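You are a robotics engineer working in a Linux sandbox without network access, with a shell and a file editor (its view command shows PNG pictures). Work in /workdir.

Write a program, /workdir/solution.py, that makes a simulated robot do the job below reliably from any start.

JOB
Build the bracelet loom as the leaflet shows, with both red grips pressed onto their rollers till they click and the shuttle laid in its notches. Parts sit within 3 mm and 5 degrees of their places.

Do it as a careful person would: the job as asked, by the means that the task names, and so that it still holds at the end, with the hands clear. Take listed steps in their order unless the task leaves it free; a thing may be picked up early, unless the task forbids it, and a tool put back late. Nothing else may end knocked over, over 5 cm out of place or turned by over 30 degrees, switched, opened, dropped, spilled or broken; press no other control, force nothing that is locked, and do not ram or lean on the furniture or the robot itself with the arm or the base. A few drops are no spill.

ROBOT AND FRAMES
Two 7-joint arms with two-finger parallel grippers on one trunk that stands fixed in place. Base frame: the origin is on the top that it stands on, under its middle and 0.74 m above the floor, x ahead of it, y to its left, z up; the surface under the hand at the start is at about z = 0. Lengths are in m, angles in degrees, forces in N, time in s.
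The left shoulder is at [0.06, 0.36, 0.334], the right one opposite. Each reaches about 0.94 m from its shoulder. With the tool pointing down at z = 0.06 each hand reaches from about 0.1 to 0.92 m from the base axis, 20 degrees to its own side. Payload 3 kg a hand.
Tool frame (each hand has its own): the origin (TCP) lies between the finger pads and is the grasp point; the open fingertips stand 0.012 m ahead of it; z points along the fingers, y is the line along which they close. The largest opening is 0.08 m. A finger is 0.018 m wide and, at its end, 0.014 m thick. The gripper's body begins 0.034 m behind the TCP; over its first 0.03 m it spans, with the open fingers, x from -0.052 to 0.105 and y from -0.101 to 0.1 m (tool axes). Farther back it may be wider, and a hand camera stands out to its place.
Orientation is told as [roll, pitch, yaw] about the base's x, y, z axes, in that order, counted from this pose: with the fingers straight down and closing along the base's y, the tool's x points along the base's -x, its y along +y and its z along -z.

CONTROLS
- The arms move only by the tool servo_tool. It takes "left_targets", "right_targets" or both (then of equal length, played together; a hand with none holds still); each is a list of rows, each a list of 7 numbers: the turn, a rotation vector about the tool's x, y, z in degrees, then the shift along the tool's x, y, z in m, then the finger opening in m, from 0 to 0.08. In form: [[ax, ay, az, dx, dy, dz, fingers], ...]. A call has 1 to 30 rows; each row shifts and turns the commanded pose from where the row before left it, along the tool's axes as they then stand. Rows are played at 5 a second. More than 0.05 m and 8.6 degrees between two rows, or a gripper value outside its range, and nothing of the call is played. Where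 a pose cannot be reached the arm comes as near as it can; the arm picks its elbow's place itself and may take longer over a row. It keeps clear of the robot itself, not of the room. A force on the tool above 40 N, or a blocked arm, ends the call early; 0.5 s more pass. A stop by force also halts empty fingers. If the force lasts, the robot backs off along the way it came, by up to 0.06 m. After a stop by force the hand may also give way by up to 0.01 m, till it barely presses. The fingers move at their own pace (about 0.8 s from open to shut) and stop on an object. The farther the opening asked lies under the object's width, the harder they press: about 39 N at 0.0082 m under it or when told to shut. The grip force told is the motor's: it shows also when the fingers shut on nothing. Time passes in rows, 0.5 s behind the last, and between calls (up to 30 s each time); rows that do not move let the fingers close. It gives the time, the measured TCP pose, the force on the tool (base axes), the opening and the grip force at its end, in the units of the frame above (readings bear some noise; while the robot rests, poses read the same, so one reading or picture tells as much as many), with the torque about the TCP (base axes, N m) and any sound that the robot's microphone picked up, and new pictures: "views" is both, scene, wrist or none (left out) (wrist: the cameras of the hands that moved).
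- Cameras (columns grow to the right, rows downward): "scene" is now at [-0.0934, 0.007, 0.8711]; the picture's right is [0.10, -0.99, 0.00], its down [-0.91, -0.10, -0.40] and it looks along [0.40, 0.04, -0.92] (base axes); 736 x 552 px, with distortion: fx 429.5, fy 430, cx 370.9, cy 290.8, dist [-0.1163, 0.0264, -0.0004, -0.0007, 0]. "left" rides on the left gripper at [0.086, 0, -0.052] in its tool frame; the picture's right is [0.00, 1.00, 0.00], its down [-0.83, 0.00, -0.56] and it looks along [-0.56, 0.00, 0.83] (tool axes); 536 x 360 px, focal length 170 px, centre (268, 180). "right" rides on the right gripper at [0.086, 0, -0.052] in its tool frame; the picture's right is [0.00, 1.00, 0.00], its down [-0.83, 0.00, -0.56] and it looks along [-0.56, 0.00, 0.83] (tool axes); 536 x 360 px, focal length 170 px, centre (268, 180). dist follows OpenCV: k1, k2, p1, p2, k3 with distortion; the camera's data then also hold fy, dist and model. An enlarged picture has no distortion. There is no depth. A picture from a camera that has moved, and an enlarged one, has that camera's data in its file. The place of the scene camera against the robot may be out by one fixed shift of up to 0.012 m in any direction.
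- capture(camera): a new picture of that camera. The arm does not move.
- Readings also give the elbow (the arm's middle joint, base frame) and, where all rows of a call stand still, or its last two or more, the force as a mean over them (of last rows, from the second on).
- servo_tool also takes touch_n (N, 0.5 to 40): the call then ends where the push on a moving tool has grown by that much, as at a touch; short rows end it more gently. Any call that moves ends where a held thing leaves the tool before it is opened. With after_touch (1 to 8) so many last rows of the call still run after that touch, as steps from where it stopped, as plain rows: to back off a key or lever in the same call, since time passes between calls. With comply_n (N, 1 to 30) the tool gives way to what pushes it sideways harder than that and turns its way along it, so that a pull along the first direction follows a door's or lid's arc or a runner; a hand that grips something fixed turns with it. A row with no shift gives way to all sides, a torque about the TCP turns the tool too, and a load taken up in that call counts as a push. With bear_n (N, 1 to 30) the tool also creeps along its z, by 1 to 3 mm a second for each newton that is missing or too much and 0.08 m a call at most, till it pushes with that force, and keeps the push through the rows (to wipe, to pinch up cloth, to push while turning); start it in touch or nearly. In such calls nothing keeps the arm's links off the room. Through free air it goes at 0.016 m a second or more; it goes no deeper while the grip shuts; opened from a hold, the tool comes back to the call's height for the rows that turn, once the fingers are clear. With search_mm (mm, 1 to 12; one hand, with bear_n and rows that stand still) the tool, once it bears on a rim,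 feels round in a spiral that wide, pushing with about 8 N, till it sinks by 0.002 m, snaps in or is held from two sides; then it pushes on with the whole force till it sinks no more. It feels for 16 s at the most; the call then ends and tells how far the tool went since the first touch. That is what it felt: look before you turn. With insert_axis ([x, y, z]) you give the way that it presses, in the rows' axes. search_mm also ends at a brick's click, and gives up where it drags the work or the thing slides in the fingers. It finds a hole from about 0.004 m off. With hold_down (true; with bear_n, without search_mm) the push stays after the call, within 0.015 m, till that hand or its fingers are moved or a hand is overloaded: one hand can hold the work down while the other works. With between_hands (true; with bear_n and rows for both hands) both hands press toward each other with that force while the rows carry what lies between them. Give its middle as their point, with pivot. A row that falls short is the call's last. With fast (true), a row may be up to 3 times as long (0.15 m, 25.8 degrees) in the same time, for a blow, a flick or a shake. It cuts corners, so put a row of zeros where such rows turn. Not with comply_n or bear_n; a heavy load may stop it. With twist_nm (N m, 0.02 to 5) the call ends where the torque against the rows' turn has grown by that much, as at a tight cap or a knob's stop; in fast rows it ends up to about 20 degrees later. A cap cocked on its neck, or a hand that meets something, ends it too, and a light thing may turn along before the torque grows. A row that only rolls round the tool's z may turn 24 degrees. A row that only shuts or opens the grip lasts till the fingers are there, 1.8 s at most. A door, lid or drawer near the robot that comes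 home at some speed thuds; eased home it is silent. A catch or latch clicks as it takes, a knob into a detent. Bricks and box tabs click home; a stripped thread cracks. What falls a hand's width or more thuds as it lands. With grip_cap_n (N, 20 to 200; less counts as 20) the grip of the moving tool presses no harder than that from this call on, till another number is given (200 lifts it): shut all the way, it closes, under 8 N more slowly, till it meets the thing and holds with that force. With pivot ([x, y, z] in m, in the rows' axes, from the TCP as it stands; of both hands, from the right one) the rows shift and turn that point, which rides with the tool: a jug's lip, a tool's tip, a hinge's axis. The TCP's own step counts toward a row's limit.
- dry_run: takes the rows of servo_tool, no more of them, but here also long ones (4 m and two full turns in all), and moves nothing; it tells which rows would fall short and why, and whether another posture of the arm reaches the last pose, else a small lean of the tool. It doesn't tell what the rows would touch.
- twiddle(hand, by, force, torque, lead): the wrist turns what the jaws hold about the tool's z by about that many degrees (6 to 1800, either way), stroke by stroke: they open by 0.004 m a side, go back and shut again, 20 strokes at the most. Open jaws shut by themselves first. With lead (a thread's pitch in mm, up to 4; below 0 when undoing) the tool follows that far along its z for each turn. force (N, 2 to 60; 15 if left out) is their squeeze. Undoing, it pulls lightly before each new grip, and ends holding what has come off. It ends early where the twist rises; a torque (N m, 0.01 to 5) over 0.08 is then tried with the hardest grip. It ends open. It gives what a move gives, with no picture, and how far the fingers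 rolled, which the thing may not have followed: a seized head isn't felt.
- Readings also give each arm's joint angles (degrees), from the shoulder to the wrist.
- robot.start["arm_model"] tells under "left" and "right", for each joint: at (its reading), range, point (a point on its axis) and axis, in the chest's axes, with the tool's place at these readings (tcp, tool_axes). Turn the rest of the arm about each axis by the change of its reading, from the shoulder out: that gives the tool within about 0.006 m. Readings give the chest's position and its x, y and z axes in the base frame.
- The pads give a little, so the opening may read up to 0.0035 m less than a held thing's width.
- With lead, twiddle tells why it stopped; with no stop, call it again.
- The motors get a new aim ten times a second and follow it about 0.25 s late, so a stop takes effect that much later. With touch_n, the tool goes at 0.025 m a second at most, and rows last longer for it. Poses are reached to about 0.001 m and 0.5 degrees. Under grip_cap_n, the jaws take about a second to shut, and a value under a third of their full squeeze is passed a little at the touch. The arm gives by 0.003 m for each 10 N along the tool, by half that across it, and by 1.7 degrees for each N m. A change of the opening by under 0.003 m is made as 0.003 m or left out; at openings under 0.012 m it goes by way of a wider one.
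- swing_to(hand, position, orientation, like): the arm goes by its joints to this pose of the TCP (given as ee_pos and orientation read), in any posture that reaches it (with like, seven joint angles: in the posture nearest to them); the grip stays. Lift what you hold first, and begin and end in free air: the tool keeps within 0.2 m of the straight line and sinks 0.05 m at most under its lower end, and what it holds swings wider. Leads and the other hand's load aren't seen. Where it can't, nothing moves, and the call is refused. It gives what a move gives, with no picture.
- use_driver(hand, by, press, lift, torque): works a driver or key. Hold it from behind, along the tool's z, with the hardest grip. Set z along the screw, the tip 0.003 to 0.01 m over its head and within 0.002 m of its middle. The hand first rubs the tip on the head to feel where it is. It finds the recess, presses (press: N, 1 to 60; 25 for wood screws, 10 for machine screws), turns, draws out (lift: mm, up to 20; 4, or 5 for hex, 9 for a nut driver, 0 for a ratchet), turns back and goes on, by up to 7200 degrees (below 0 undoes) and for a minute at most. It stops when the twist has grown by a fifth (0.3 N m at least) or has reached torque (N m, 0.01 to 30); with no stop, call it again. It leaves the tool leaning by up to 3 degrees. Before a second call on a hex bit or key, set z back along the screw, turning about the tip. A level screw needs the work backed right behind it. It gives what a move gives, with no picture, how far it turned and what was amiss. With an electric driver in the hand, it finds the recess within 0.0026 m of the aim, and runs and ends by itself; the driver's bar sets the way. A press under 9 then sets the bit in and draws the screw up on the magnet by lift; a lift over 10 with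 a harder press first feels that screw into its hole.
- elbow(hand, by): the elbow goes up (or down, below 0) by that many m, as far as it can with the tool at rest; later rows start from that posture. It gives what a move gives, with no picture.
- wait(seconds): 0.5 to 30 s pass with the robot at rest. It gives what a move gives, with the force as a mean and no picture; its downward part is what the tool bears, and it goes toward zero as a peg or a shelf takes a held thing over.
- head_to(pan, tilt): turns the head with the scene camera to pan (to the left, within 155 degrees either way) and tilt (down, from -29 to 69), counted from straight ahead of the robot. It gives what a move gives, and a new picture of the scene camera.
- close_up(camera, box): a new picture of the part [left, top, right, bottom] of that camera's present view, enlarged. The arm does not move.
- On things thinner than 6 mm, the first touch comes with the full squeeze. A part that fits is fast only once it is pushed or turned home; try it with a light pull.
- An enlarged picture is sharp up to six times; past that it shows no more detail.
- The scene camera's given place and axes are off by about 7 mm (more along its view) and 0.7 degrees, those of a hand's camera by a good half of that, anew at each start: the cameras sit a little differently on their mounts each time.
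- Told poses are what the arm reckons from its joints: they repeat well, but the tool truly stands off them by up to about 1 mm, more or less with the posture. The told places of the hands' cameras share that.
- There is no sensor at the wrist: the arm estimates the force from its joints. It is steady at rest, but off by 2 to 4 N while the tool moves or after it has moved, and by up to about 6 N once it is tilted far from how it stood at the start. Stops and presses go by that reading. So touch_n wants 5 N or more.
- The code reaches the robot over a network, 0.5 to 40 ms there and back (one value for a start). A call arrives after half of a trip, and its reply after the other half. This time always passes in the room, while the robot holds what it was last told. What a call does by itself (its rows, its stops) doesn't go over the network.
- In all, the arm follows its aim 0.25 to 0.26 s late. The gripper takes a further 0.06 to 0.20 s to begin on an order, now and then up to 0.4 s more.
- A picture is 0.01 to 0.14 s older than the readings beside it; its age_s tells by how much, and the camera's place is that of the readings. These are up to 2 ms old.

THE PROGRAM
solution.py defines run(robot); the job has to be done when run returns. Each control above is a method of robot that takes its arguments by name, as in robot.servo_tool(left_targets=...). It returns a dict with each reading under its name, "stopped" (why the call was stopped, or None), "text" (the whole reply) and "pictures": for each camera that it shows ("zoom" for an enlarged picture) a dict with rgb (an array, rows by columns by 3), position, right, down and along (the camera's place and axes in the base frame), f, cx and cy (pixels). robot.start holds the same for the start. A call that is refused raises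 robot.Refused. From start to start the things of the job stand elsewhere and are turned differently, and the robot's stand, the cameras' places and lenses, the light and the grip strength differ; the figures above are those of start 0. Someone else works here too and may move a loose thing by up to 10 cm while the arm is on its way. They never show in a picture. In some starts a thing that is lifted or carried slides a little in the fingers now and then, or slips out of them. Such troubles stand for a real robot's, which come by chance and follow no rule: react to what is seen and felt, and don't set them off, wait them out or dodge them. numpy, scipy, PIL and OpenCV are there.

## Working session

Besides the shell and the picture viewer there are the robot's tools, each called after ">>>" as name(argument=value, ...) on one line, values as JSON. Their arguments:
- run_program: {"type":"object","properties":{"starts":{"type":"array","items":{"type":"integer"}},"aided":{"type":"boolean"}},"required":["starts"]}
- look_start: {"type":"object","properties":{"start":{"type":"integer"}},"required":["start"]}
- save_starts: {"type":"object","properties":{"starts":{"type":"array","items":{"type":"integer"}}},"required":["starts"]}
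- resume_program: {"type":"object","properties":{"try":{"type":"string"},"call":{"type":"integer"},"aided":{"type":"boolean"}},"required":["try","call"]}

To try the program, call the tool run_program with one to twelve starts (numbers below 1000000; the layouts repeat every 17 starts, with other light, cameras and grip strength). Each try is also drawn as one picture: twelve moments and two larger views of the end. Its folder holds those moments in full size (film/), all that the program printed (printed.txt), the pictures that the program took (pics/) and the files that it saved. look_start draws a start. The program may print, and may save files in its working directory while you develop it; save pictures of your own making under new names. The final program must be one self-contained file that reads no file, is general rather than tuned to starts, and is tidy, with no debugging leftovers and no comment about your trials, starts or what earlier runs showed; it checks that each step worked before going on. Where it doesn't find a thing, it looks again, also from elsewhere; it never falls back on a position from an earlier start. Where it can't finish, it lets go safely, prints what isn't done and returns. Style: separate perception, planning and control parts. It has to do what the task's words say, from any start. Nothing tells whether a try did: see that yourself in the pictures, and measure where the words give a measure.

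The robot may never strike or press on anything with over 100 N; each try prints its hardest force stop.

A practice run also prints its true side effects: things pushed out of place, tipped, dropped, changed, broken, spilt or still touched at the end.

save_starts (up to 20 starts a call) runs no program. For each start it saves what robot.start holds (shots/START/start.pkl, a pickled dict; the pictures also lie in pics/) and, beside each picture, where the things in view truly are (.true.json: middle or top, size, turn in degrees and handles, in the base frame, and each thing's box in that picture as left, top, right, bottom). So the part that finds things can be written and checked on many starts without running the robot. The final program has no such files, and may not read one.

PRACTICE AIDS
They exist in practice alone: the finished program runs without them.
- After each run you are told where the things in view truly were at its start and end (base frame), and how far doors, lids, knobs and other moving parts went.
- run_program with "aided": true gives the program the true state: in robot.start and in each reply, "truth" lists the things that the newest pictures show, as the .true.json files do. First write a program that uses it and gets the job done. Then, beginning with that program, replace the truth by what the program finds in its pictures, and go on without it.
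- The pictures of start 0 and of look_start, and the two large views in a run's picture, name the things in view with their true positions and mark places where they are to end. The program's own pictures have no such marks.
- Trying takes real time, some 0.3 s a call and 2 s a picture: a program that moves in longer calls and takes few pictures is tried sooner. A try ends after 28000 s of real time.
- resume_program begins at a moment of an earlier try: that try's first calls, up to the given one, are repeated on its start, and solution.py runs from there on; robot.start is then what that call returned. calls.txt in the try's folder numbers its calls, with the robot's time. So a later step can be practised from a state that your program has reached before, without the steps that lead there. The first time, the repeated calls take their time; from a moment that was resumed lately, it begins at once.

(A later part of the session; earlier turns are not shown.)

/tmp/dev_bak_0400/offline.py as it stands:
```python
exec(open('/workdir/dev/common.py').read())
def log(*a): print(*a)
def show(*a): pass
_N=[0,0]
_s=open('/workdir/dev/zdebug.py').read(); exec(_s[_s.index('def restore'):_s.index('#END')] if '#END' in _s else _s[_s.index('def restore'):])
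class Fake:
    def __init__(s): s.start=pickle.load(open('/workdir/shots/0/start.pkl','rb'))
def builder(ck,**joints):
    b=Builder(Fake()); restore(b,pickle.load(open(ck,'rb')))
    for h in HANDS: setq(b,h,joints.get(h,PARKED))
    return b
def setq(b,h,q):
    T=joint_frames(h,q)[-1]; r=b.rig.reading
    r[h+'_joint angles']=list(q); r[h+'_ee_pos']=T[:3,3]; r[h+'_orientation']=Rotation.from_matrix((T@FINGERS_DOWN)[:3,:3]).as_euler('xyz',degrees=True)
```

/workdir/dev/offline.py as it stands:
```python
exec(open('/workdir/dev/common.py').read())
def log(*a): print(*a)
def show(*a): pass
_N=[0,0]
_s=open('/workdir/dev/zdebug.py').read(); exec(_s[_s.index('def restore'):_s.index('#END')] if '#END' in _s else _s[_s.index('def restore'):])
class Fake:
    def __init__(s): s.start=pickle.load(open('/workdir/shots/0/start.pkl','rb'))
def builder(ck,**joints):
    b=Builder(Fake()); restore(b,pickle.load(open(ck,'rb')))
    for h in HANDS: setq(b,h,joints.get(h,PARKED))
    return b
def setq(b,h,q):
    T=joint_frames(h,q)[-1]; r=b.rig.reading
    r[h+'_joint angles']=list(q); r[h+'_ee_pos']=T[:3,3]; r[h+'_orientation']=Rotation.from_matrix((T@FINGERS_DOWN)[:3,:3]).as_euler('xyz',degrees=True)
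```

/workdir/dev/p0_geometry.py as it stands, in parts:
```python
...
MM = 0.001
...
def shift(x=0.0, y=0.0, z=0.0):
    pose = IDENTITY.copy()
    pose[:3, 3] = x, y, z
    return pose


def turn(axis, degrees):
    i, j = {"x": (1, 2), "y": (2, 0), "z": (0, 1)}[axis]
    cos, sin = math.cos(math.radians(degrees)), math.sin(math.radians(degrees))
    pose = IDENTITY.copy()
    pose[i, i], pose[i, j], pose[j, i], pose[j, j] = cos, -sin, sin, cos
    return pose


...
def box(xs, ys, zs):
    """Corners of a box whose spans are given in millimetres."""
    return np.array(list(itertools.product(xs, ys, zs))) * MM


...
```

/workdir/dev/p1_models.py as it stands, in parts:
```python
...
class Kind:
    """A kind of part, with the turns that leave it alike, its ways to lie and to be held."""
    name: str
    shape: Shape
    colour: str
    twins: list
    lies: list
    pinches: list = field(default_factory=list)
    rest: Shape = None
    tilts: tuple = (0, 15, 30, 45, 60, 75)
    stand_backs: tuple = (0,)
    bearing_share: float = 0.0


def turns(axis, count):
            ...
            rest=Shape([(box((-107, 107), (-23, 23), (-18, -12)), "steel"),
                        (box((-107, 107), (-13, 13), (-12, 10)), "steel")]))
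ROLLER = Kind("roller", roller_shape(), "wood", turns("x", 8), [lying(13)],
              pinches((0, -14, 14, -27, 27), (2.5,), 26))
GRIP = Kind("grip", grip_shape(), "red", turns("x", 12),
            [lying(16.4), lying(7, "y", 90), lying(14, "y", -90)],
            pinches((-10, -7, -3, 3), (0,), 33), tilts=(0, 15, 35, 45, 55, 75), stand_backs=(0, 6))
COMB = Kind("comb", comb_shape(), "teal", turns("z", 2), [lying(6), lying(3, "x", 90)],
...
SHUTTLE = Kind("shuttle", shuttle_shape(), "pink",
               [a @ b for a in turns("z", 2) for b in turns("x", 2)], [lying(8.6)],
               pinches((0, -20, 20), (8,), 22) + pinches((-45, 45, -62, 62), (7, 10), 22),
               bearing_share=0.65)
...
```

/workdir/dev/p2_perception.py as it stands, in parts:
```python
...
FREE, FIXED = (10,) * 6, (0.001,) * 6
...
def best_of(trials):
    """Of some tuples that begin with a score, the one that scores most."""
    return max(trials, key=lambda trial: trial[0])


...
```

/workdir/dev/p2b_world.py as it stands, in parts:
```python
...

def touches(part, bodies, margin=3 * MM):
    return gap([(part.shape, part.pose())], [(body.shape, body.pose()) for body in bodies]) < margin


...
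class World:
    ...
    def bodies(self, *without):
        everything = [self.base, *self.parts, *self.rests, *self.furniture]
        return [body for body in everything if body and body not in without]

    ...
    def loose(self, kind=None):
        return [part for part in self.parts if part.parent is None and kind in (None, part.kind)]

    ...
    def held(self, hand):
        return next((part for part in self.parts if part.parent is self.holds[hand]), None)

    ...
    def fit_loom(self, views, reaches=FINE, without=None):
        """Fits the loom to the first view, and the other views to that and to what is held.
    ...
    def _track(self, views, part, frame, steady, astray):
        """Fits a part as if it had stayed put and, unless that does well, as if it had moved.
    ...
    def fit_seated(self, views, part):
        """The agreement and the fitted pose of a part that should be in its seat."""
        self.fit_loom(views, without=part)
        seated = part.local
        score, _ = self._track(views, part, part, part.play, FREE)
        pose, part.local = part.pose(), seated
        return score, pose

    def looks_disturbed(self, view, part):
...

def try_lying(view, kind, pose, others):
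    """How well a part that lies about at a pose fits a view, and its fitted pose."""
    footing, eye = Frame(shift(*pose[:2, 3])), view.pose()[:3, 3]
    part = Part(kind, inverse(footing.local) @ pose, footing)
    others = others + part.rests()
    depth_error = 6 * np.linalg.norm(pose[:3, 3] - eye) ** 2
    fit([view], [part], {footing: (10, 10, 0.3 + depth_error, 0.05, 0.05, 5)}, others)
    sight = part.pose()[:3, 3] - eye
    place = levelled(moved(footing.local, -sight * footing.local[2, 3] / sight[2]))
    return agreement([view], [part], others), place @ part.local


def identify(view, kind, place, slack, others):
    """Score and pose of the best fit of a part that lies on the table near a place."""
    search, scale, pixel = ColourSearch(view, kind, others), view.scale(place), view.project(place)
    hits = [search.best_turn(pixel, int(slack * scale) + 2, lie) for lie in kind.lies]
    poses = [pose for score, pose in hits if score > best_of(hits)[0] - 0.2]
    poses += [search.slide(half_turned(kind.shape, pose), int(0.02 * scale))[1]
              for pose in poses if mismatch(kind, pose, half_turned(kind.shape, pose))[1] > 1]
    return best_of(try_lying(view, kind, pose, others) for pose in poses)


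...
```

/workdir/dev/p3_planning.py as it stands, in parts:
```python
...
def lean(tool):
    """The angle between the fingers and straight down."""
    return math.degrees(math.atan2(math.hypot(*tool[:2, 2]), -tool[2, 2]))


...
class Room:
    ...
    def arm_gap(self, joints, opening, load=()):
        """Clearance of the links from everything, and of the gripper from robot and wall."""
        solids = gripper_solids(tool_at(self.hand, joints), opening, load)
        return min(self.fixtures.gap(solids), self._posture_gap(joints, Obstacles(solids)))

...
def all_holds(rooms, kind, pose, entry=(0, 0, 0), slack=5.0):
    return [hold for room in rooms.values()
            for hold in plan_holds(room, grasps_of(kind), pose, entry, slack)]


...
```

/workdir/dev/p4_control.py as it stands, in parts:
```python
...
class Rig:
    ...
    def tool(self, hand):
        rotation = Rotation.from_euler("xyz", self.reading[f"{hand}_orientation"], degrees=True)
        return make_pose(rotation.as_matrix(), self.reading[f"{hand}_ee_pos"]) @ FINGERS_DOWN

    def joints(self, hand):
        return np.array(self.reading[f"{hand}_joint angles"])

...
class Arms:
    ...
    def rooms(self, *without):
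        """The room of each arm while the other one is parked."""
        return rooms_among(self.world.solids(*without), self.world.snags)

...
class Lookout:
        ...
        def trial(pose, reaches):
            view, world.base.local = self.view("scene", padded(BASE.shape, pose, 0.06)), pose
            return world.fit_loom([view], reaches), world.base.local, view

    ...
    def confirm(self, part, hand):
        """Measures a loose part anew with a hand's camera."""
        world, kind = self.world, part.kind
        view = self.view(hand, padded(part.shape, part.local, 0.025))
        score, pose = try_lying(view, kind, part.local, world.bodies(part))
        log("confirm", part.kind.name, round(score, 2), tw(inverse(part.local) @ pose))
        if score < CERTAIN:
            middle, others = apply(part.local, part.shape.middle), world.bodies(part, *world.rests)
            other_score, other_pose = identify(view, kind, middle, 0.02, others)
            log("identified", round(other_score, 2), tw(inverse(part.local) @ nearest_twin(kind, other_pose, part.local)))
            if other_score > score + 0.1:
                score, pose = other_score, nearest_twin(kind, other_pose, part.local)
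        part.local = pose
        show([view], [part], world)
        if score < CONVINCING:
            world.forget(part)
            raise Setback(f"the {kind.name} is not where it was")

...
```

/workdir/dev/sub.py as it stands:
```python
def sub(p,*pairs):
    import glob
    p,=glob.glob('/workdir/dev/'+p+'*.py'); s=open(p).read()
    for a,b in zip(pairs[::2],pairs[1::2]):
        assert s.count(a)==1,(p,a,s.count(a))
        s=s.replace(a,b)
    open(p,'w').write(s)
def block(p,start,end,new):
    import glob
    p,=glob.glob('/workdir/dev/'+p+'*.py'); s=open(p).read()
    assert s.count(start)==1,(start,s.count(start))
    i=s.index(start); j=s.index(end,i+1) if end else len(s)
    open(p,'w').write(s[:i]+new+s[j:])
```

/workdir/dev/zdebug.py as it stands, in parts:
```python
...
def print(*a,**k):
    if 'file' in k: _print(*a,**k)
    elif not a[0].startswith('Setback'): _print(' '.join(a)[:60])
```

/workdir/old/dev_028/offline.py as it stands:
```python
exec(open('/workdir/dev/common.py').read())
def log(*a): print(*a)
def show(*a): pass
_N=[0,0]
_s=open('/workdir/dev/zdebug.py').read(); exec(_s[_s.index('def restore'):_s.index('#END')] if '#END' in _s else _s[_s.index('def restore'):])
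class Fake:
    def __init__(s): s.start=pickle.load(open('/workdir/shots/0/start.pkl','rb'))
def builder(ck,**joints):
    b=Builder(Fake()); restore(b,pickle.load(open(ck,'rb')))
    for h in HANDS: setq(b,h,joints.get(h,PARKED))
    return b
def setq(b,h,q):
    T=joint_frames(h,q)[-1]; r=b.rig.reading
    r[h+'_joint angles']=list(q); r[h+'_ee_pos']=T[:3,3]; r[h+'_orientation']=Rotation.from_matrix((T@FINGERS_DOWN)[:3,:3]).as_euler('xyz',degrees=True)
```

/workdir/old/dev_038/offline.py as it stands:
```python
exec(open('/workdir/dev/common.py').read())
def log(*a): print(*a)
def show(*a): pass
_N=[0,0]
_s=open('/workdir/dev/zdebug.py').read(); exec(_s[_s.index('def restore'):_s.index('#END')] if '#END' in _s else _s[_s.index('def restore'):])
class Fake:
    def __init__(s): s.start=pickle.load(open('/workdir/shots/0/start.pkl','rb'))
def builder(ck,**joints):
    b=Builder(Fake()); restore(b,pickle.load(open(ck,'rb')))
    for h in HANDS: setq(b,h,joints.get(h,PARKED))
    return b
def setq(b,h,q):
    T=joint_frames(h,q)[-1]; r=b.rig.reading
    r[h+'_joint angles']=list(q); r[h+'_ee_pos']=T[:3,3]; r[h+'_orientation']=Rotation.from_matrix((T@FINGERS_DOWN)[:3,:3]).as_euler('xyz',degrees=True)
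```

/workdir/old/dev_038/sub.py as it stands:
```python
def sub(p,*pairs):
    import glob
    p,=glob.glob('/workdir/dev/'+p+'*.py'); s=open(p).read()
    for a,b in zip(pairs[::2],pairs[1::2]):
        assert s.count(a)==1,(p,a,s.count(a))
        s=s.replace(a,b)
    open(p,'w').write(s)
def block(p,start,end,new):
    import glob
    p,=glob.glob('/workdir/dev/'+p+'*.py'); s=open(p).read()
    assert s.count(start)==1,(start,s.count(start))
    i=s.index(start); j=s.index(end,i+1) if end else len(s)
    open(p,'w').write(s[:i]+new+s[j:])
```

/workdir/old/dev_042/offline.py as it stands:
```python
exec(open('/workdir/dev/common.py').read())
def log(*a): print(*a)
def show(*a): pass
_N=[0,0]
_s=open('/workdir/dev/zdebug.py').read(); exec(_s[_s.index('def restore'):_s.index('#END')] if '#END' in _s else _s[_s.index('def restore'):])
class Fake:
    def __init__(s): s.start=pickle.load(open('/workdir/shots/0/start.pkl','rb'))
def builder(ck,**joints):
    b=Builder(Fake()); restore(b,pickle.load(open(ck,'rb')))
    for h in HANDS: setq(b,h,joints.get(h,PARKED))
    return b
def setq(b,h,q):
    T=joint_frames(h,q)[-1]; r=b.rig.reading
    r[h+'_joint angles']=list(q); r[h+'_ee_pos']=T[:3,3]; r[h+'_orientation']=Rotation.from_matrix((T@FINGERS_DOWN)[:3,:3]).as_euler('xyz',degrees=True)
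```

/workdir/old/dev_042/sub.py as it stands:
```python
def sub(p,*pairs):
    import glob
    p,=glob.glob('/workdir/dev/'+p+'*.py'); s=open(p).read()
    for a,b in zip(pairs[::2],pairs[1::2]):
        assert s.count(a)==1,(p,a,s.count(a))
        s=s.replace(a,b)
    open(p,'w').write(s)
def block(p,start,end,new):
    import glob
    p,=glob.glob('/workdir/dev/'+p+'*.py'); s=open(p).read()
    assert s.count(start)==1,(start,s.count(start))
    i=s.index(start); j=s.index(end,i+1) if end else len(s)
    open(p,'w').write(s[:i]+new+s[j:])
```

```bash
cd /workdir && sed -n 400,730p dev/p3_planning.py; cat dev/p1b_robot.py
```

```text
    return {hand: Room(hand, things, snags=snags) for hand in HANDS}


def plan_holds(room, grasps, pose, entry=(0, 0, 0), slack=0.0, limit=np.inf):
    """The easiest way for a hand to hold a part at a pose, and those that cost up to slack more."""
    holds = []
    options = [(grasp.cost + lean_cost(pose @ grasp.pose), grasp)
               for grasp in grasps if is_workable(pose @ grasp.pose)]
    for cost, grasp in sorted(options, key=lambda option: option[0]):
        station = room.station(pose @ grasp.pose, grasp.width, entry) if cost < limit else None
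        if station:
            holds.append(Hold(room.hand, grasp, station, cost + station.cost))
            limit = min(limit, holds[-1].cost + slack)
    return [hold for hold in holds if hold.cost <= limit]


def all_holds(rooms, kind, pose, entry=(0, 0, 0), slack=5.0):
    return [hold for room in rooms.values()
            for hold in plan_holds(room, grasps_of(kind), pose, entry, slack)]


def twin_grasps(kind, grasp):
    return [Pinch(twin @ grasp.pose, grasp.width, 0) for twin in kind.twins]


@dataclass
class Route:
    """How a part is taken and where it goes next: to its seat, the table or the other hand.

    The cost is that of the whole way to the seat.
    """
    first: Hold
    cost: float
    place: Station = None
    seat: Seat = None
    stage: np.ndarray = None
    handover: "Handover" = None


def plan_carry(rooms, kind, holds, pose, entry=(0, 0, 0), limit=np.inf):
    """Of some holds on a part, the one with which the same hand gets it to a pose most easily."""
    best = None
    for hold in sorted(holds, key=lambda hold: hold.cost):
        grasps = twin_grasps(kind, hold.grasp) if hold.cost < limit else ()
        place = cheapest(plan_holds(rooms[hold.hand], grasps, pose, entry, limit=limit - hold.cost))
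        if place:
            limit = hold.cost + place.cost
            best = Route(hold, limit, place.station)
    return best


def free_spots(things, radius, breadth):
    """Places on the table up to some way to either side, the roomiest and handiest first."""
    xs, ys = np.arange(0.16, 0.5, 0.02), np.arange(-breadth, breadth + MM, 0.02)
    spots = np.array(list(itertools.product(xs, ys, [0])))
    space = cdist(spots, [place * LEVEL for place in SHOULDERS.values()]).min(axis=1) - 0.16
    for shape, pose in [*things, (TRUNK, IDENTITY)]:
        corners = apply(pose, shape.corners)
        outline = cv2.convexHull(np.float32(corners[:, :2]))
        distances = [-cv2.pointPolygonTest(outline, tuple(spot[:2]), True) for spot in spots]
        space = np.minimum(space, np.array(distances) - 0.03 * (corners[:, 2].max() > 0.045))
    merits = np.minimum(space, radius + 0.07) - 0.1 * abs(spots[:, 1])
    merits[space < radius + 0.012] = -np.inf
    while merits.max() > -np.inf:
        spot = spots[merits.argmax()]
        merits[np.linalg.norm(spots - spot, axis=1) < 0.15] = -np.inf
        yield spot


def plan_staging(rooms, kind, holds, onward, keep_off=()):
    """Where to put a held part down so that it can be taken again with one of the onward holds."""
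    best = None
    things = [*rooms["left"].things, *keep_off]
    spots = itertools.islice(free_spots(things, kind.shape.radius, BOTH_HANDS_BREADTH), 3)
    lies_without_rest = kind.lies[1:] if kind.rest else kind.lies
    for lie, spot, yaw in itertools.product(lies_without_rest, spots, turns("z", 8)):
        stage, limit = shift(*spot) @ yaw @ lie, best.cost - 0.3 if best else np.inf
        there = plan_carry(rooms, kind, holds, moved(stage, MM * UP), limit=limit)
        if there:
            again = plan_carry(rooms, kind, onward, stage, limit=limit - there.cost)
            cost = there.cost + (again.cost if again else DEAD_END_COST)
            best = cheapest([best, replace(there, cost=cost, stage=stage)])
    return best and replace(best, cost=best.cost + REGRASP_COST)


def plan_let_go(room, radius):
    """A posture high over a free spot of the table, or None."""
    breadths = BOTH_HANDS_BREADTH, ONE_HAND_BREADTH
    for space, breadth in itertools.product((radius, radius / 2, 0), breadths):
        choices = (room.free_posture(shift(*spot[:2], radius + 0.08) @ yaw @ FINGERS_DOWN)
                   for spot in free_spots(room.things, space, breadth) for yaw in turns("z", 8))
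        for joints in sorted((joints for joints in choices if joints is not None), key=discomfort):
            if room.can_reach(joints):
                return joints
    return None


@dataclass
class Handover:
    """The taker's grasp, and for each hand its opening and its posture before they meet."""
    grasp: Pinch
    postures: dict
    cost: float


def sharing_gap(first, second):
    """The clearance between two hands while either one comes to a part that the other holds."""
    def coming(grasp):
        opening = min(WIDEST, grasp.width + HANDOVER_SPARE)
        return [solid for back in (0, 0.015, 0.03)
                for solid in gripper_solids(grasp.pose @ shift(z=-back), opening)]

    shut = [gripper_solids(grasp.pose, grasp.width) for grasp in (first, second)]
    least = gap(*shut)
    if least < SHARING_GAP:
        return least
    return min(least, gap(coming(first), shut[1]), gap(coming(second), shut[0]))


def plan_meeting(things, shape, giver, given, taken):
    """Where in the air two hands can both hold a part with their grasps; or None."""
    taker, grasps = OTHER[giver], {giver: given.pose, OTHER[giver]: taken.pose}
    wrists = [apply(grasps[hand], (0, 0, -0.15)) for hand in HANDS]
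    left_to_right, _ = Rotation.align_vectors([(0, 1, 0)], [wrists[0] - wrists[1]])
    abreast, options = make_pose(left_to_right.as_matrix(), 0), []
    for place, yaw, spin in itertools.product(MEETING_PLACES, (0, -30, 30), turns("y", 12)):
        pose = shift(*place) @ turn("z", yaw) @ spin @ abreast @ shift(*-shape.middle)
        choices = [postures(hand, pose @ grasps[hand]) for hand in (giver, taker)]
        if all(len(choice) for choice in choices):
            joints = [choice[discomfort(choice).argmin()] for choice in choices]
            options.append((sum(map(discomfort, joints)) + 10 * (place[2] - 0.15), pose, *joints))
    for cost, pose, giving, taking in sorted(options, key=lambda option: option[0])[:15]:
        before = nearest_posture(taker, pose @ taken.pose @ shift(z=-HANDOVER_STROKE), taking)
        after = nearest_posture(giver, pose @ given.pose @ shift(z=-HANDOVER_STROKE), giving)
        if cost > 100 or before is None or after is None:
            continue
        alone = [(Room(giver, things), giving, [(shape, inverse(given.pose))]),
                 (Room(giver, things), after, []), (Room(taker, things), before, [])]
        together = Room(taker, things, giving, given.width)
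        if (all(room.gripper_gap(tool_at(room.hand, joints), WIDEST, load) > 0.025
                and room.arm_gap(joints, WIDEST, load) > 0.02 for room, joints, load in alone)
                and together.links_gap(arm_balls(taker, taking)) > 0.02):
            return Handover(taken, {giver: giving, taker: before}, cost)
    return None


def plan_handover(rooms, kind, holds, onward):
    """How to pass a held part to the other hand so that it has one of the onward holds."""
    def wrist(grasp):
        return apply(grasp.pose, (0, 0, -0.12))

    pairs, routes = [], []
    for hold, place in itertools.product(holds, onward):
        for taken in twin_grasps(kind, place.grasp) if hold.hand != place.hand else ():
            apart = np.linalg.norm(wrist(hold.grasp) - wrist(taken))
            if apart > 0.16:
                pairs.append((hold.cost + place.cost + 2 * ramp(apart, 0.24, 0.16), hold, taken))
    for cost, hold, taken in sorted(pairs, key=lambda pair: pair[0])[:3000]:
        clearance = sharing_gap(hold.grasp, taken)
        if clearance >= SHARING_GAP:
            things = rooms[hold.hand].things
            meeting = plan_meeting(things, kind.shape, hold.hand, hold.grasp, taken)
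            cost += REGRASP_COST + 2 * ramp(clearance, AMPLE, SHARING_GAP)
            routes.append(meeting and Route(hold, cost + meeting.cost, handover=meeting))
            if len(routes) >= (5 if any(routes) else 15):
                break
    return cheapest(routes)


def plan_route(rooms, holds, seat, loom):
    """The easiest way to a seat for a part that can be held in these ways; or None."""
    kind, goal, entry = seat.kind, loom @ seat.pose, seat.entry(loom)
    route = plan_carry(rooms, kind, holds, goal, entry)
    if holds and (not route or route.cost > REGRASP_COST + 4):
        regrasp = plan_handover if kind.rest else plan_staging
        route = cheapest([route, regrasp(rooms, kind, holds, all_holds(rooms, kind, goal, entry))])
    return route and replace(route, seat=seat)


def pushing_tools(point, direction):
    """Costs and poses of a tool whose shut fingertips can push a point in a level direction."""
    tips = np.vstack([apply(pose, shape.pieces[0]) for shape, pose in finger_solids(IDENTITY, 0)])
    backs, asides, rolls = (5, 15, 30, 45), range(-40, 41, 20), range(0, 360, 90)
    for back, aside, roll in itertools.product(backs, asides, rolls):
        tool = (turn("z", heading(direction)) @ turn("x", aside) @ turn("y", -back) @ FINGERS_DOWN
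                @ turn("z", roll))
        corners = apply(tool, tips)
        foremost = corners[corners @ direction > (corners @ direction).max() - MM]
        cost = abs(back - 20) / 30 + (aside / 35) ** 2 + roll % 180 / 90
        yield cost, moved(tool, point - foremost.mean(axis=0))


@dataclass
class Squeeze:
    """For each hand the station just off an end of a roller and the direction of its push."""
    stations: dict
    directions: dict
    cost: float


def mutual_gap(left, right):
    """The clearance of the arms, with shut fingers, at and above two stations."""
    least = AMPLE
    for joints, other in itertools.product(*((s.joints, s.hover_joints) for s in (left, right))):
        least = min(least, Room("left", [], other, 0).arm_gap(joints, 0)) if least > 0 else least
    return least


def plan_squeeze(rooms, grip, seat):
    """The easiest way to push a grip toward its seat and the axle's far tip against it, or None."""
    def pushes(hand, end, direction):
        for cost, tool in pushing_tools(end - STAND_OFF * direction, direction):
            easiest = discomfort(postures(hand, tool)).min(initial=IMPOSSIBLE)
            yield cost + easiest + rooms[hand].wariness(tool), tool

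    ends = [apply(grip, (GRIP.shape.low[0] - MM, 0, 0)),
            apply(seat @ inverse(GRIP_ON_ROLLER), (AXLE_TAIL * MM, 0, 0))]
    along, pairs, best = unit(ends[1] - ends[0]), [], None
    for hands in (HANDS, HANDS[::-1]):
        directions = dict(zip(hands, (along, -along)))
        options = [pushes(hand, end, directions[hand]) for hand, end in zip(hands, ends)]
        pairs += [(a[0] + b[0], dict(zip(hands, (a[1], b[1]))), directions)
                  for a, b in itertools.product(*options) if a[0] + b[0] < IMPOSSIBLE]
    for cost, tools, directions in sorted(pairs, key=lambda pair: pair[0]):
        if best and cost >= best.cost:
            break
        left, right = (rooms[hand].station(tools[hand], None) for hand in HANDS)
        clearance = left and right and mutual_gap(left, right)
        if clearance and clearance > 6 * MM:
            cost += 4 * ramp(clearance, AMPLE, 6 * MM) ** 2
            best = cheapest([best, Squeeze({"left": left, "right": right}, directions, cost)])
    return best


def loom_solids(loom, seats):
    return [(BASE.shape, loom), *((seat.kind.shape, loom @ seat.pose) for seat in seats)]


def building_cost(things, loom, seats, limit):
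    """How hard it is to fill some seats of a loom at a pose; counted up to a limit."""
    cost = 0.0
    for seat in sorted(seats, key=lambda seat: (loom @ seat.pose)[0, 3]):
        before, pose = loom_solids(loom, seats_before(seat)), loom @ seat.pose
        rooms = rooms_among(things + before)
        plans = [cheapest(all_holds(rooms, seat.kind, pose, seat.entry(loom), slack=0))]
        if seat.kind is GRIP and plans[0]:
            rooms = rooms_among([*things, *before, (GRIP.shape, pose)])
            plans.append(plan_squeeze(rooms, pose, pose))
        cost += sum((plan.cost if plan else DEAD_END_COST) ** 2 / 2 for plan in plans)
        if cost > limit:
            break
    return cost


def taking_cost(things, kind, pose):
    """How hard it may be to take a part whose place is only known to a few millimetres."""
    rooms, poses = rooms_among(things), [moved(pose, 4 * MM * way[:3, 0]) for way in turns("z", 3)]
    holds = [cheapest(all_holds(rooms, kind, nearby, slack=0)) for nearby in poses]
    return max(hold.cost if hold else DEAD_END_COST for hold in holds)


def in_the_way(solids, start, end, shape=BASE.shape):
    """True if something stands where a shape would slide from one pose to another."""
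    first, *later = ((shape, between(start, end, share)) for share in np.linspace(0, 1, 6))
    return any(gap(later, [solid]) < min(0.01, gap([first], [solid]) - MM) for solid in solids)


def bearing_tools(kind, pose):
    """Costs and poses of a tool whose shut fingertips are just above a part."""
    shape, shares = kind.shape, (0, -0.35, 0.35, -0.65, 0.65, -0.85, 0.85)
    part, half_length = Obstacles([(shape, pose)]), (shape.high - shape.middle) * (1, 0, 0)
    for share, yaw, tilt in itertools.product(shares, turns("z", 24), (0, -25, 25, 55, 63)):
        place = apply(pose, shape.middle + share * half_length)
        tool = shift(*place) @ yaw @ FINGERS_DOWN @ turn("y", tilt) @ shift(z=-FINGER.high[2])
        while part.gap(gripper_solids(tool, 0), 2 * MM) < 2 * MM:
            tool = moved(tool, 2 * MM * UP)
        yield 3 * abs(abs(share) - kind.bearing_share) + abs(tilt) / 25, tool


@dataclass
class Drag:
    """A level stroke over which shut fingertips draw a part along, and the station at its end."""
    hand: str
    station: Station
    stroke: np.ndarray
    cost: float


def plan_drag(rooms, kind, pose, lengths):
    """How to draw a part that cannot be gripped to where it can; or None."""
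    things, strokes, start = rooms["left"].things, [], moved(pose, 3 * MM * UP)
    for way, length in itertools.product(turns("z", 12), lengths):
        stroke = length * (levelled(pose) @ way)[:3, 0]
        if not in_the_way(things, start, moved(start, stroke), kind.shape):
            end, flat = moved(pose, stroke), nearest_lie(kind, moved(pose, stroke))
            end = flat if gap([(kind.shape, flat)], things) > 0 else end
            detour = length + np.linalg.norm(end[:2, 3] - CLEARING) * 1.5
            strokes.append((taking_cost(things, kind, end) + 10 * detour, stroke))
    tools = sorted(bearing_tools(kind, pose), key=lambda option: option[0])
    for _, stroke in sorted(strokes, key=lambda option: option[0]):
        best = None
        for (cost, tool), room in itertools.product(tools, rooms.values()):
            if (not best or cost < best.cost) and room.station(tool, None):
                station = room.station(moved(tool, stroke), None, -stroke)
                drag = station and Drag(room.hand, station, stroke, cost + station.cost)
                best = cheapest([best, drag])
        if best:
            return best
    return None


@dataclass
class Site:
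    """Which way round the loom is built on its base, and where it should stand for the rollers."""
    start: np.ndarray
    end: np.ndarray
    cost: float


def plan_site(things, small_parts, start, seats):
    """The best site for filling some seats; the base is only slid where the arms need room."""
    directions = heading(CLEARING - start[:2, 3]) + np.array([0, -30, 30, -60, 60])
    best = Site(start, start, building_cost(things, start, seats, np.inf))
    for length, direction, yaw in itertools.product(SLIDE_COSTS, directions, (0, -23, 23)):
        end = moved(start @ turn("z", yaw), length * turn("z", direction)[:3, 0])
        cost = SLIDE_COSTS[length]
        if cost + 1 < best.cost and not in_the_way([*things, (TRUNK, IDENTITY)], start, end):
            cost += abs(yaw) / 20 + 3 * sum(in_the_way([part], start, end) for part in small_parts)
            cost += building_cost(things, end, seats, best.cost - cost)
            best = cheapest([best, Site(start, end, cost)])
    return best


HANDS = ("left", "right")
OTHER = {"left": "right", "right": "left"}
FINGERS_DOWN = turn("y", 180)
WIDEST = 0.08
SHOULDERS = {"left": np.array([0.06, 0.36, 0.334]), "right": np.array([0.06, -0.36, 0.334])}
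JOINT_SIGNS = {"left": np.array([-1, 1, -1, 1, -1, 1, -1]), "right": np.ones(7)}
JOINT_LOW = np.array([-164, -99, -164, 6, -164, -10, -209])
JOINT_HIGH = np.array([164, 99, 164, 174, 164, 179, 119])
UPPER_ARM = np.array([0.0825, 0, 0.316])
FOREARM = np.array([-0.0825, 0, 0.384])
WRIST = np.array([-0.088, 0, 0.207])
LINKS = [shift(*link) for link in ((), (), (), UPPER_ARM, FOREARM, (), WRIST)]
HAND_CAMERA = shift(0.086, 0, -0.052) @ turn("y", -34.3) @ turn("z", 90)

FINGER = Shape([(piece, "any") for piece in (
    box((-9, 9), (0, 14), (-8, 12)),
    np.vstack([box((-9, 9), (7, 15), (-8,)), box((-10.5, 10.5), (13, 26), (-24,))]),
    box((-10.5, 10.5), (12, 26), (-38, -24)))])
PALM = Shape([(piece, "any") for piece in (
    np.vstack([box((-17, 17), (-96, 96), (-36,)), box((-22, 22), (-103, 103), (-44, -85)),
               box((-32, 32), (-30, 30), (-55, -100))]),
    box((-52, -28), (-18, 18), (-82, -46)))])
CAMERA_BODY = Shape([(apply(HAND_CAMERA, box((-15, 15), (-11, 12), (-25, 0))), "any"),
                     (plate([(30, -100), (30, -88), (90, -62), (90, -76)], 12), "any")])
TRUNK = Shape([(box((-100, 20), (-55, 55), (0, 70)), "any"),
               (box((-120, 65), (-30, 30), (70, 125)), "any"),
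               (box((-100, 10), (-25, 25), (125, 900)), "any")])
WALL = Shape([(box((700, 900), (-900, 900), (0, 1000)), "any")])
# The controller keeps either gripper out of a berth round each arm's stand.
BERTH = Shape([(apply(turn("y", -90), lathe([(0, 96), (300, 96)], 24)), "any")])
BERTHS = [(BERTH, shift(*shoulder[:2])) for shoulder in SHOULDERS.values()]
# Balls that fill the arm's links: the joint that carries one, its place there and its radius.
ARM_BALLS = (
    (-1, (-0.04, 0, -0.28), 0.12), (-1, (0, 0, -0.2), 0.08), (-1, (0, 0, -0.14), 0.07),
    (-1, (0, 0, -0.07), 0.08), (1, (0, 0.065, 0), 0.07), (1, (0, -0.065, 0), 0.07),
    (1, (0, 0, 0.08), 0.08), (1, (0, 0, 0.16), 0.065), (2, (0.02, 0, 0.24), 0.07),
    (3, (0, 0.05, 0), 0.065), (3, (0, -0.05, 0), 0.065), (3, (-0.07, 0, 0.08), 0.065),
    (4, (0, 0, -0.22), 0.06), (4, (0, 0, -0.14), 0.065), (4, (0, 0, -0.07), 0.065),
    (4, (0, 0.06, 0), 0.06), (4, (0, -0.06, 0), 0.06), (5, (0, 0, 0), 0.055),
    (5, (-0.088, 0, -0.04), 0.055), (5, (-0.088, 0, 0.02), 0.05), (5, (-0.088, 0, 0.07), 0.05),
    (6, (0, 0.065, -0.115), 0.035), (6, (0, -0.065, -0.115), 0.035))
BALL_JOINTS, BALL_PLACES, BALL_RADII = map(np.array, zip(*ARM_BALLS))
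# The controller gives the other arm a wider berth than its size calls for.
OTHER_RADII = BALL_RADII + 6 * MM
STAND_BALLS, ELBOW_BALLS, WRIST_BALLS = slice(0, 8), slice(8, None), slice(15, None)


def joint_frames(hand, joints):
    """The frame behind each joint; the last one is the tool's."""
    frames, pose = [], shift(*SHOULDERS[hand])
    for link, axis, angle in zip(LINKS, "zyzyzyz", JOINT_SIGNS[hand] * joints):
        pose = pose @ link @ turn(axis, angle)
        frames.append(pose)
    return frames


def tool_at(hand, joints):
    return joint_frames(hand, joints)[-1]


def arm_balls(hand, joints):
    carriers = np.array(joint_frames(hand, joints) + [shift(*SHOULDERS[hand])])[BALL_JOINTS]
    return dot(carriers[:, :3, :3], BALL_PLACES[:, None]) + carriers[:, :3, 3]


def finger_solids(tool, opening):
    return [(FINGER, side @ shift(y=opening / 2)) for side in (tool, tool * (-1, -1, 1, 1))]


def postures(hand, tool):
    """Joint angles that put the tool at a pose, for each value of the last joint on a grid."""
    signs = JOINT_SIGNS[hand]
    q7 = np.radians(np.tile(np.arange(JOINT_LOW[6], JOINT_HIGH[6], 2.0), 2)) * signs[6]
    wrist_axes = tool[:3, :3] @ about(2, -q7)
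    shoulder = (SHOULDERS[hand] - tool[:3, 3]) @ wrist_axes + WRIST
    upper, fore = np.linalg.norm(UPPER_ARM), np.linalg.norm(FOREARM)
    bend = (dot(shoulder, shoulder) - upper ** 2 - fore ** 2) / (2 * upper * fore)
    crank = np.arcsin(UPPER_ARM[0] / upper) - np.arcsin(FOREARM[0] / fore)
    q4 = np.arccos(bend.clip(-1, 1)) + crank
    from_forearm = -about(1, -q4) @ UPPER_ARM - FOREARM
    sin5 = -shoulder[:, 1] / from_forearm[:, 0]
    q5 = np.arcsin(sin5.clip(-1, 1))
    q5[len(q5) // 2:] = np.pi - q5[len(q5) // 2:]
    q6 = (np.arctan2(from_forearm[:, 0] * np.cos(q5), from_forearm[:, 2])
          - np.arctan2(shoulder[:, 0], shoulder[:, 2]))
    axes = wrist_axes @ about(1, -q6) @ about(2, -q5) @ about(1, -q4)
    found = []
    for side in (1, -1):
        q1 = np.arctan2(side * axes[:, 1, 2], side * axes[:, 0, 2])
        q2 = side * np.arccos(axes[:, 2, 2].clip(-1, 1))
        q3 = np.arctan2(side * axes[:, 2, 1], -side * axes[:, 2, 0])
        joints = np.degrees(np.stack([q1, q2, q3, q4, q5, q6, q7], axis=1)) * signs
        joints = (joints - JOINT_LOW) % 360 + JOINT_LOW
        found.append(joints[(abs(bend) < 1) & (abs(sin5) < 1) & (joints < JOINT_HIGH).all(axis=1)])
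    return np.vstack(found)


@dataclass
class RobotState:
    """Joint angles, tool pose and finger opening of each hand."""
    joints: dict
    tools: dict
    openings: dict
```

```bash
cd /workdir && cp -r dev old/dev_045 && python - <<'E'
exec(open('dev/sub.py').read())
sub('p1_','''    """A kind of part, with the turns that leave it alike, its ways to lie and to be held."""
''','''    """A kind of part, with the turns that leave it alike, its ways to lie and to be held.

    The reversal turns it end for end, which leaves it only nearly alike.
    """
''',
'''    bearing_share: float = 0.0
''','''    bearing_share: float = 0.0
    reversal: np.ndarray = None
''',
'''                        (box((-107, 107), (-13, 13), (-12, 10)), "steel")]))
''','''                        (box((-107, 107), (-13, 13), (-12, 10)), "steel")]),
            reversal=turn("z", 180))
''',
'''(2.5,), 26))''','''(2.5,), 26), reversal=turn("z", 180))''',
'''stand_backs=(0, 6))''','''stand_backs=(0, 6),
            reversal=shift(x=-7 * MM) @ turn("z", 180))''')
sub('p2b','''def touches(part,''','''def either_way(kind, trial, pose, margin=0.035):
    """Score and pose from a trial of a pose; end for end if that does better by a margin."""
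    kept = trial(pose)
    if kind.reversal is None:
        return kept
    turned = trial(kept[1] @ kind.reversal)
    if turned[0] > kept[0] + margin:
        kept = trial(turned[1] @ kind.reversal)
    return turned if turned[0] > kept[0] + margin else kept


def touches(part,''',
'''        self.fit_loom(views, without=part)
        seated = part.local
        score, _ = self._track(views, part, part, part.play, FREE)
        pose, part.local = part.pose(), seated
        return score, pose
''','''        def trial(local):
            part.local = local
            return self._track(views, part, part, part.play, FREE)[0], part.local

        self.fit_loom(views, without=part)
        seated = part.local
        score, fitted = either_way(part.kind, trial, seated)
        part.local = seated
        return score, self.base.local @ fitted
''',
'''def try_lying(view, kind, pose, others):''','''def try_lying(view, kind, others, pose):''',
'''    return best_of(try_lying(view, kind, pose, others) for pose in poses)
''','''    trial = functools.partial(try_lying, view, kind, others)
    return either_way(kind, trial, best_of(map(trial, poses))[1], margin=0)
''')
sub('p4','''        score, pose = try_lying(view, kind, part.local, world.bodies(part))
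''','''        trial = functools.partial(try_lying, view, kind, world.bodies(part))
        score, pose = either_way(kind, trial, part.local)
''')
E
grep -n "try_lying" dev/p*.py; grep -nE "CHECKPOINT|=====|SETBACK" runs/045_start128/log.txt | tail -32 | cut -c1-80 | tr '\n' '|'; cat dev/common.py | head -30
```

```text
dev/p2b_world.py:241:def try_lying(view, kind, others, pose):
dev/p2b_world.py:260:    trial = functools.partial(try_lying, view, kind, others)
dev/p4_control.py:416:        trial = functools.partial(try_lying, view, kind, world.bodies(part))
649:CHECKPOINT 463 cpu 209|650:===== left comb left 2.6 lean 0|702:CHECKPOINT 501 cpu 216|703:===== heddle right 0.3 lean 0|758:CHECKPOINT 542 cpu 226|759:===== shuttle right 10.8 lean 15|770:SETBACK the shuttle is not where it was |781:CHECKPOINT 557 cpu 232|782:===== drag shuttle right 3.1 [ 74. -67.   0.]|799:CHECKPOINT 569 cpu 301|800:===== drag shuttle right 3.3 [ 73. -68.   0.]|816:CHECKPOINT 580 cpu 357|817:===== drag shuttle right 3.2 [ 74. -67.   0.]|833:CHECKPOINT 591 cpu 420|834:===== shuttle left 19.1 lean 15|836:SETBACK the arms have no clear way |841:CHECKPOINT 595 cpu 686|842:===== shuttle left 22.1 lean 15|843:SETBACK the arms have no clear way |848:CHECKPOINT 598 cpu 916|849:===== shuttle left 25.1 lean 15|850:SETBACK the arms have no clear way |855:CHECKPOINT 601 cpu 1126|856:===== drag shuttle right 3.5 [ 75. -66.   0.]|883:CHECKPOINT 625 cpu 1216|884:===== drag shuttle right 3.8 [ 73. -68.   0.]|910:CHECKPOINT 648 cpu 1316|911:===== drag shuttle right 4.1 [ 71. -71.   0.]|938:CHECKPOINT 672 cpu 1406|939:===== drag shuttle right 5.4 [ 69. -72.   0.]|966:CHECKPOINT 696 cpu 1495|967:===== drag shuttle right 4.8 [ 72. -70.   0.]|import pickle,json,time,sys,glob,os
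for f in sorted(glob.glob('/workdir/dev/p[0-9]*.py')): exec(compile(open(f).read(),f,'exec'))
from PIL import Image
np.set_printoptions(suppress=True,linewidth=200,precision=3)
def tw(T): t=to_twist(T); return np.r_[t[:3]*1000,np.degrees(t[3:])].round(2)
def overlay(view,bodies,others=(),s=2,reach=0.001):
    im=cv2.resize(view.image.clip(0,255).astype('u1'),None,fx=s,fy=s,interpolation=cv2.INTER_CUBIC)
    for e in visible_edges([view],bodies,others):
        e.scan(reach); o,sc=e.match(np.zeros(len(e.points)))
        for p,c,r in zip(e.pixels,sc,e.rim):
            cv2.circle(im,tuple((((p+.5)*s-.5)*4).round().astype(int).tolist()),3,((0,255,0) if r else (0,255,255)) if c>.25 else (255,0,0) if r else (255,128,0),-1,cv2.LINE_AA,2)
    return im
def grid(ims,cols,out='/tmp/a.png'):
    h=max(i.shape[0] for i in ims); w=max(i.shape[1] for i in ims); rows=-(-len(ims)//cols)
    W=np.zeros((h*rows,w*cols,3),'u1')
    for k,i in enumerate(ims): W[k//cols*h:k//cols*h+i.shape[0],k%cols*w:k%cols*w+i.shape[1]]=i
    Image.fromarray(W).save(out)
def state_of(st):
    return RobotState({h:np.array(st[h+'_joint angles']) for h in HANDS},{h:make_pose(Rotation.from_euler('xyz',st[h+'_orientation'],degrees=True).as_matrix(),st[h+'_ee_pos'])@FINGERS_DOWN for h in HANDS},{h:st[h+'_finger_gap'] for h in HANDS})
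def truth_of(s):
    T={}
    for c in ['scene','left','right']:
        for t in json.load(open(f'/workdir/shots/{s}/pics/000_{c}.true.json'))['things']: T[(t['name'],tuple(t['centre']))]=t
    return list(T.values())
def load_views(run):
    out={}
    with open(run+'/views.pkl','rb') as f:
        while True:
            try: i,p,cam,m,cast,st=pickle.load(f)
            except EOFError: break
```

```bash
cd /workdir && cat > /tmp/t2.py <<'E'
exec(open('/workdir/dev/offline.py').read())
b=builder('runs/045_start128/ck591.pkl'); w=b.world
p=w.loose(SHUTTLE)[0]; rooms=b.arms.rooms(p)
hs=all_holds(rooms,SHUTTLE,p.local,slack=50)
for h in sorted(hs,key=lambda h:h.cost):
    s=h.station; r=rooms[h.hand]
    print(h.hand,round(h.cost,1),s.tool[:3,3],round(lean(s.tool)),s.joints.round(),s.hover_joints.round(),round(r.arm_gap(s.joints,s.opening)*1e3),round(r.arm_gap(s.hover_joints,s.opening)*1e3),s.lane.veer)
E
python /tmp/t2.py; ls runs/045_start128/film; grep -n "view" runs/045_start128/log.txt | tail -5
```

```text
left 18.1 [0.068 0.141 0.016] 15 [-156.  -22. -139.  165. -161.   15.  -59.] [-161.   -7. -124.  160. -157.   -4.  -51.] 9 21 [ 0.002 -0.05  -0.   ]
00_0s.png
01_65s.png
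02_136s.png
03_265s.png
04_386s.png
05_594s.png
06_701s.png
07_844s.png
08_946s.png
09_1199s.png
10_1386s.png
11_1504s.png
948:  #681 view 218 scene
951:  #682 view 219 scene
956:  #688 view 220 left
958:  #691 view 221 left
963:  #696 view 222 scene
```

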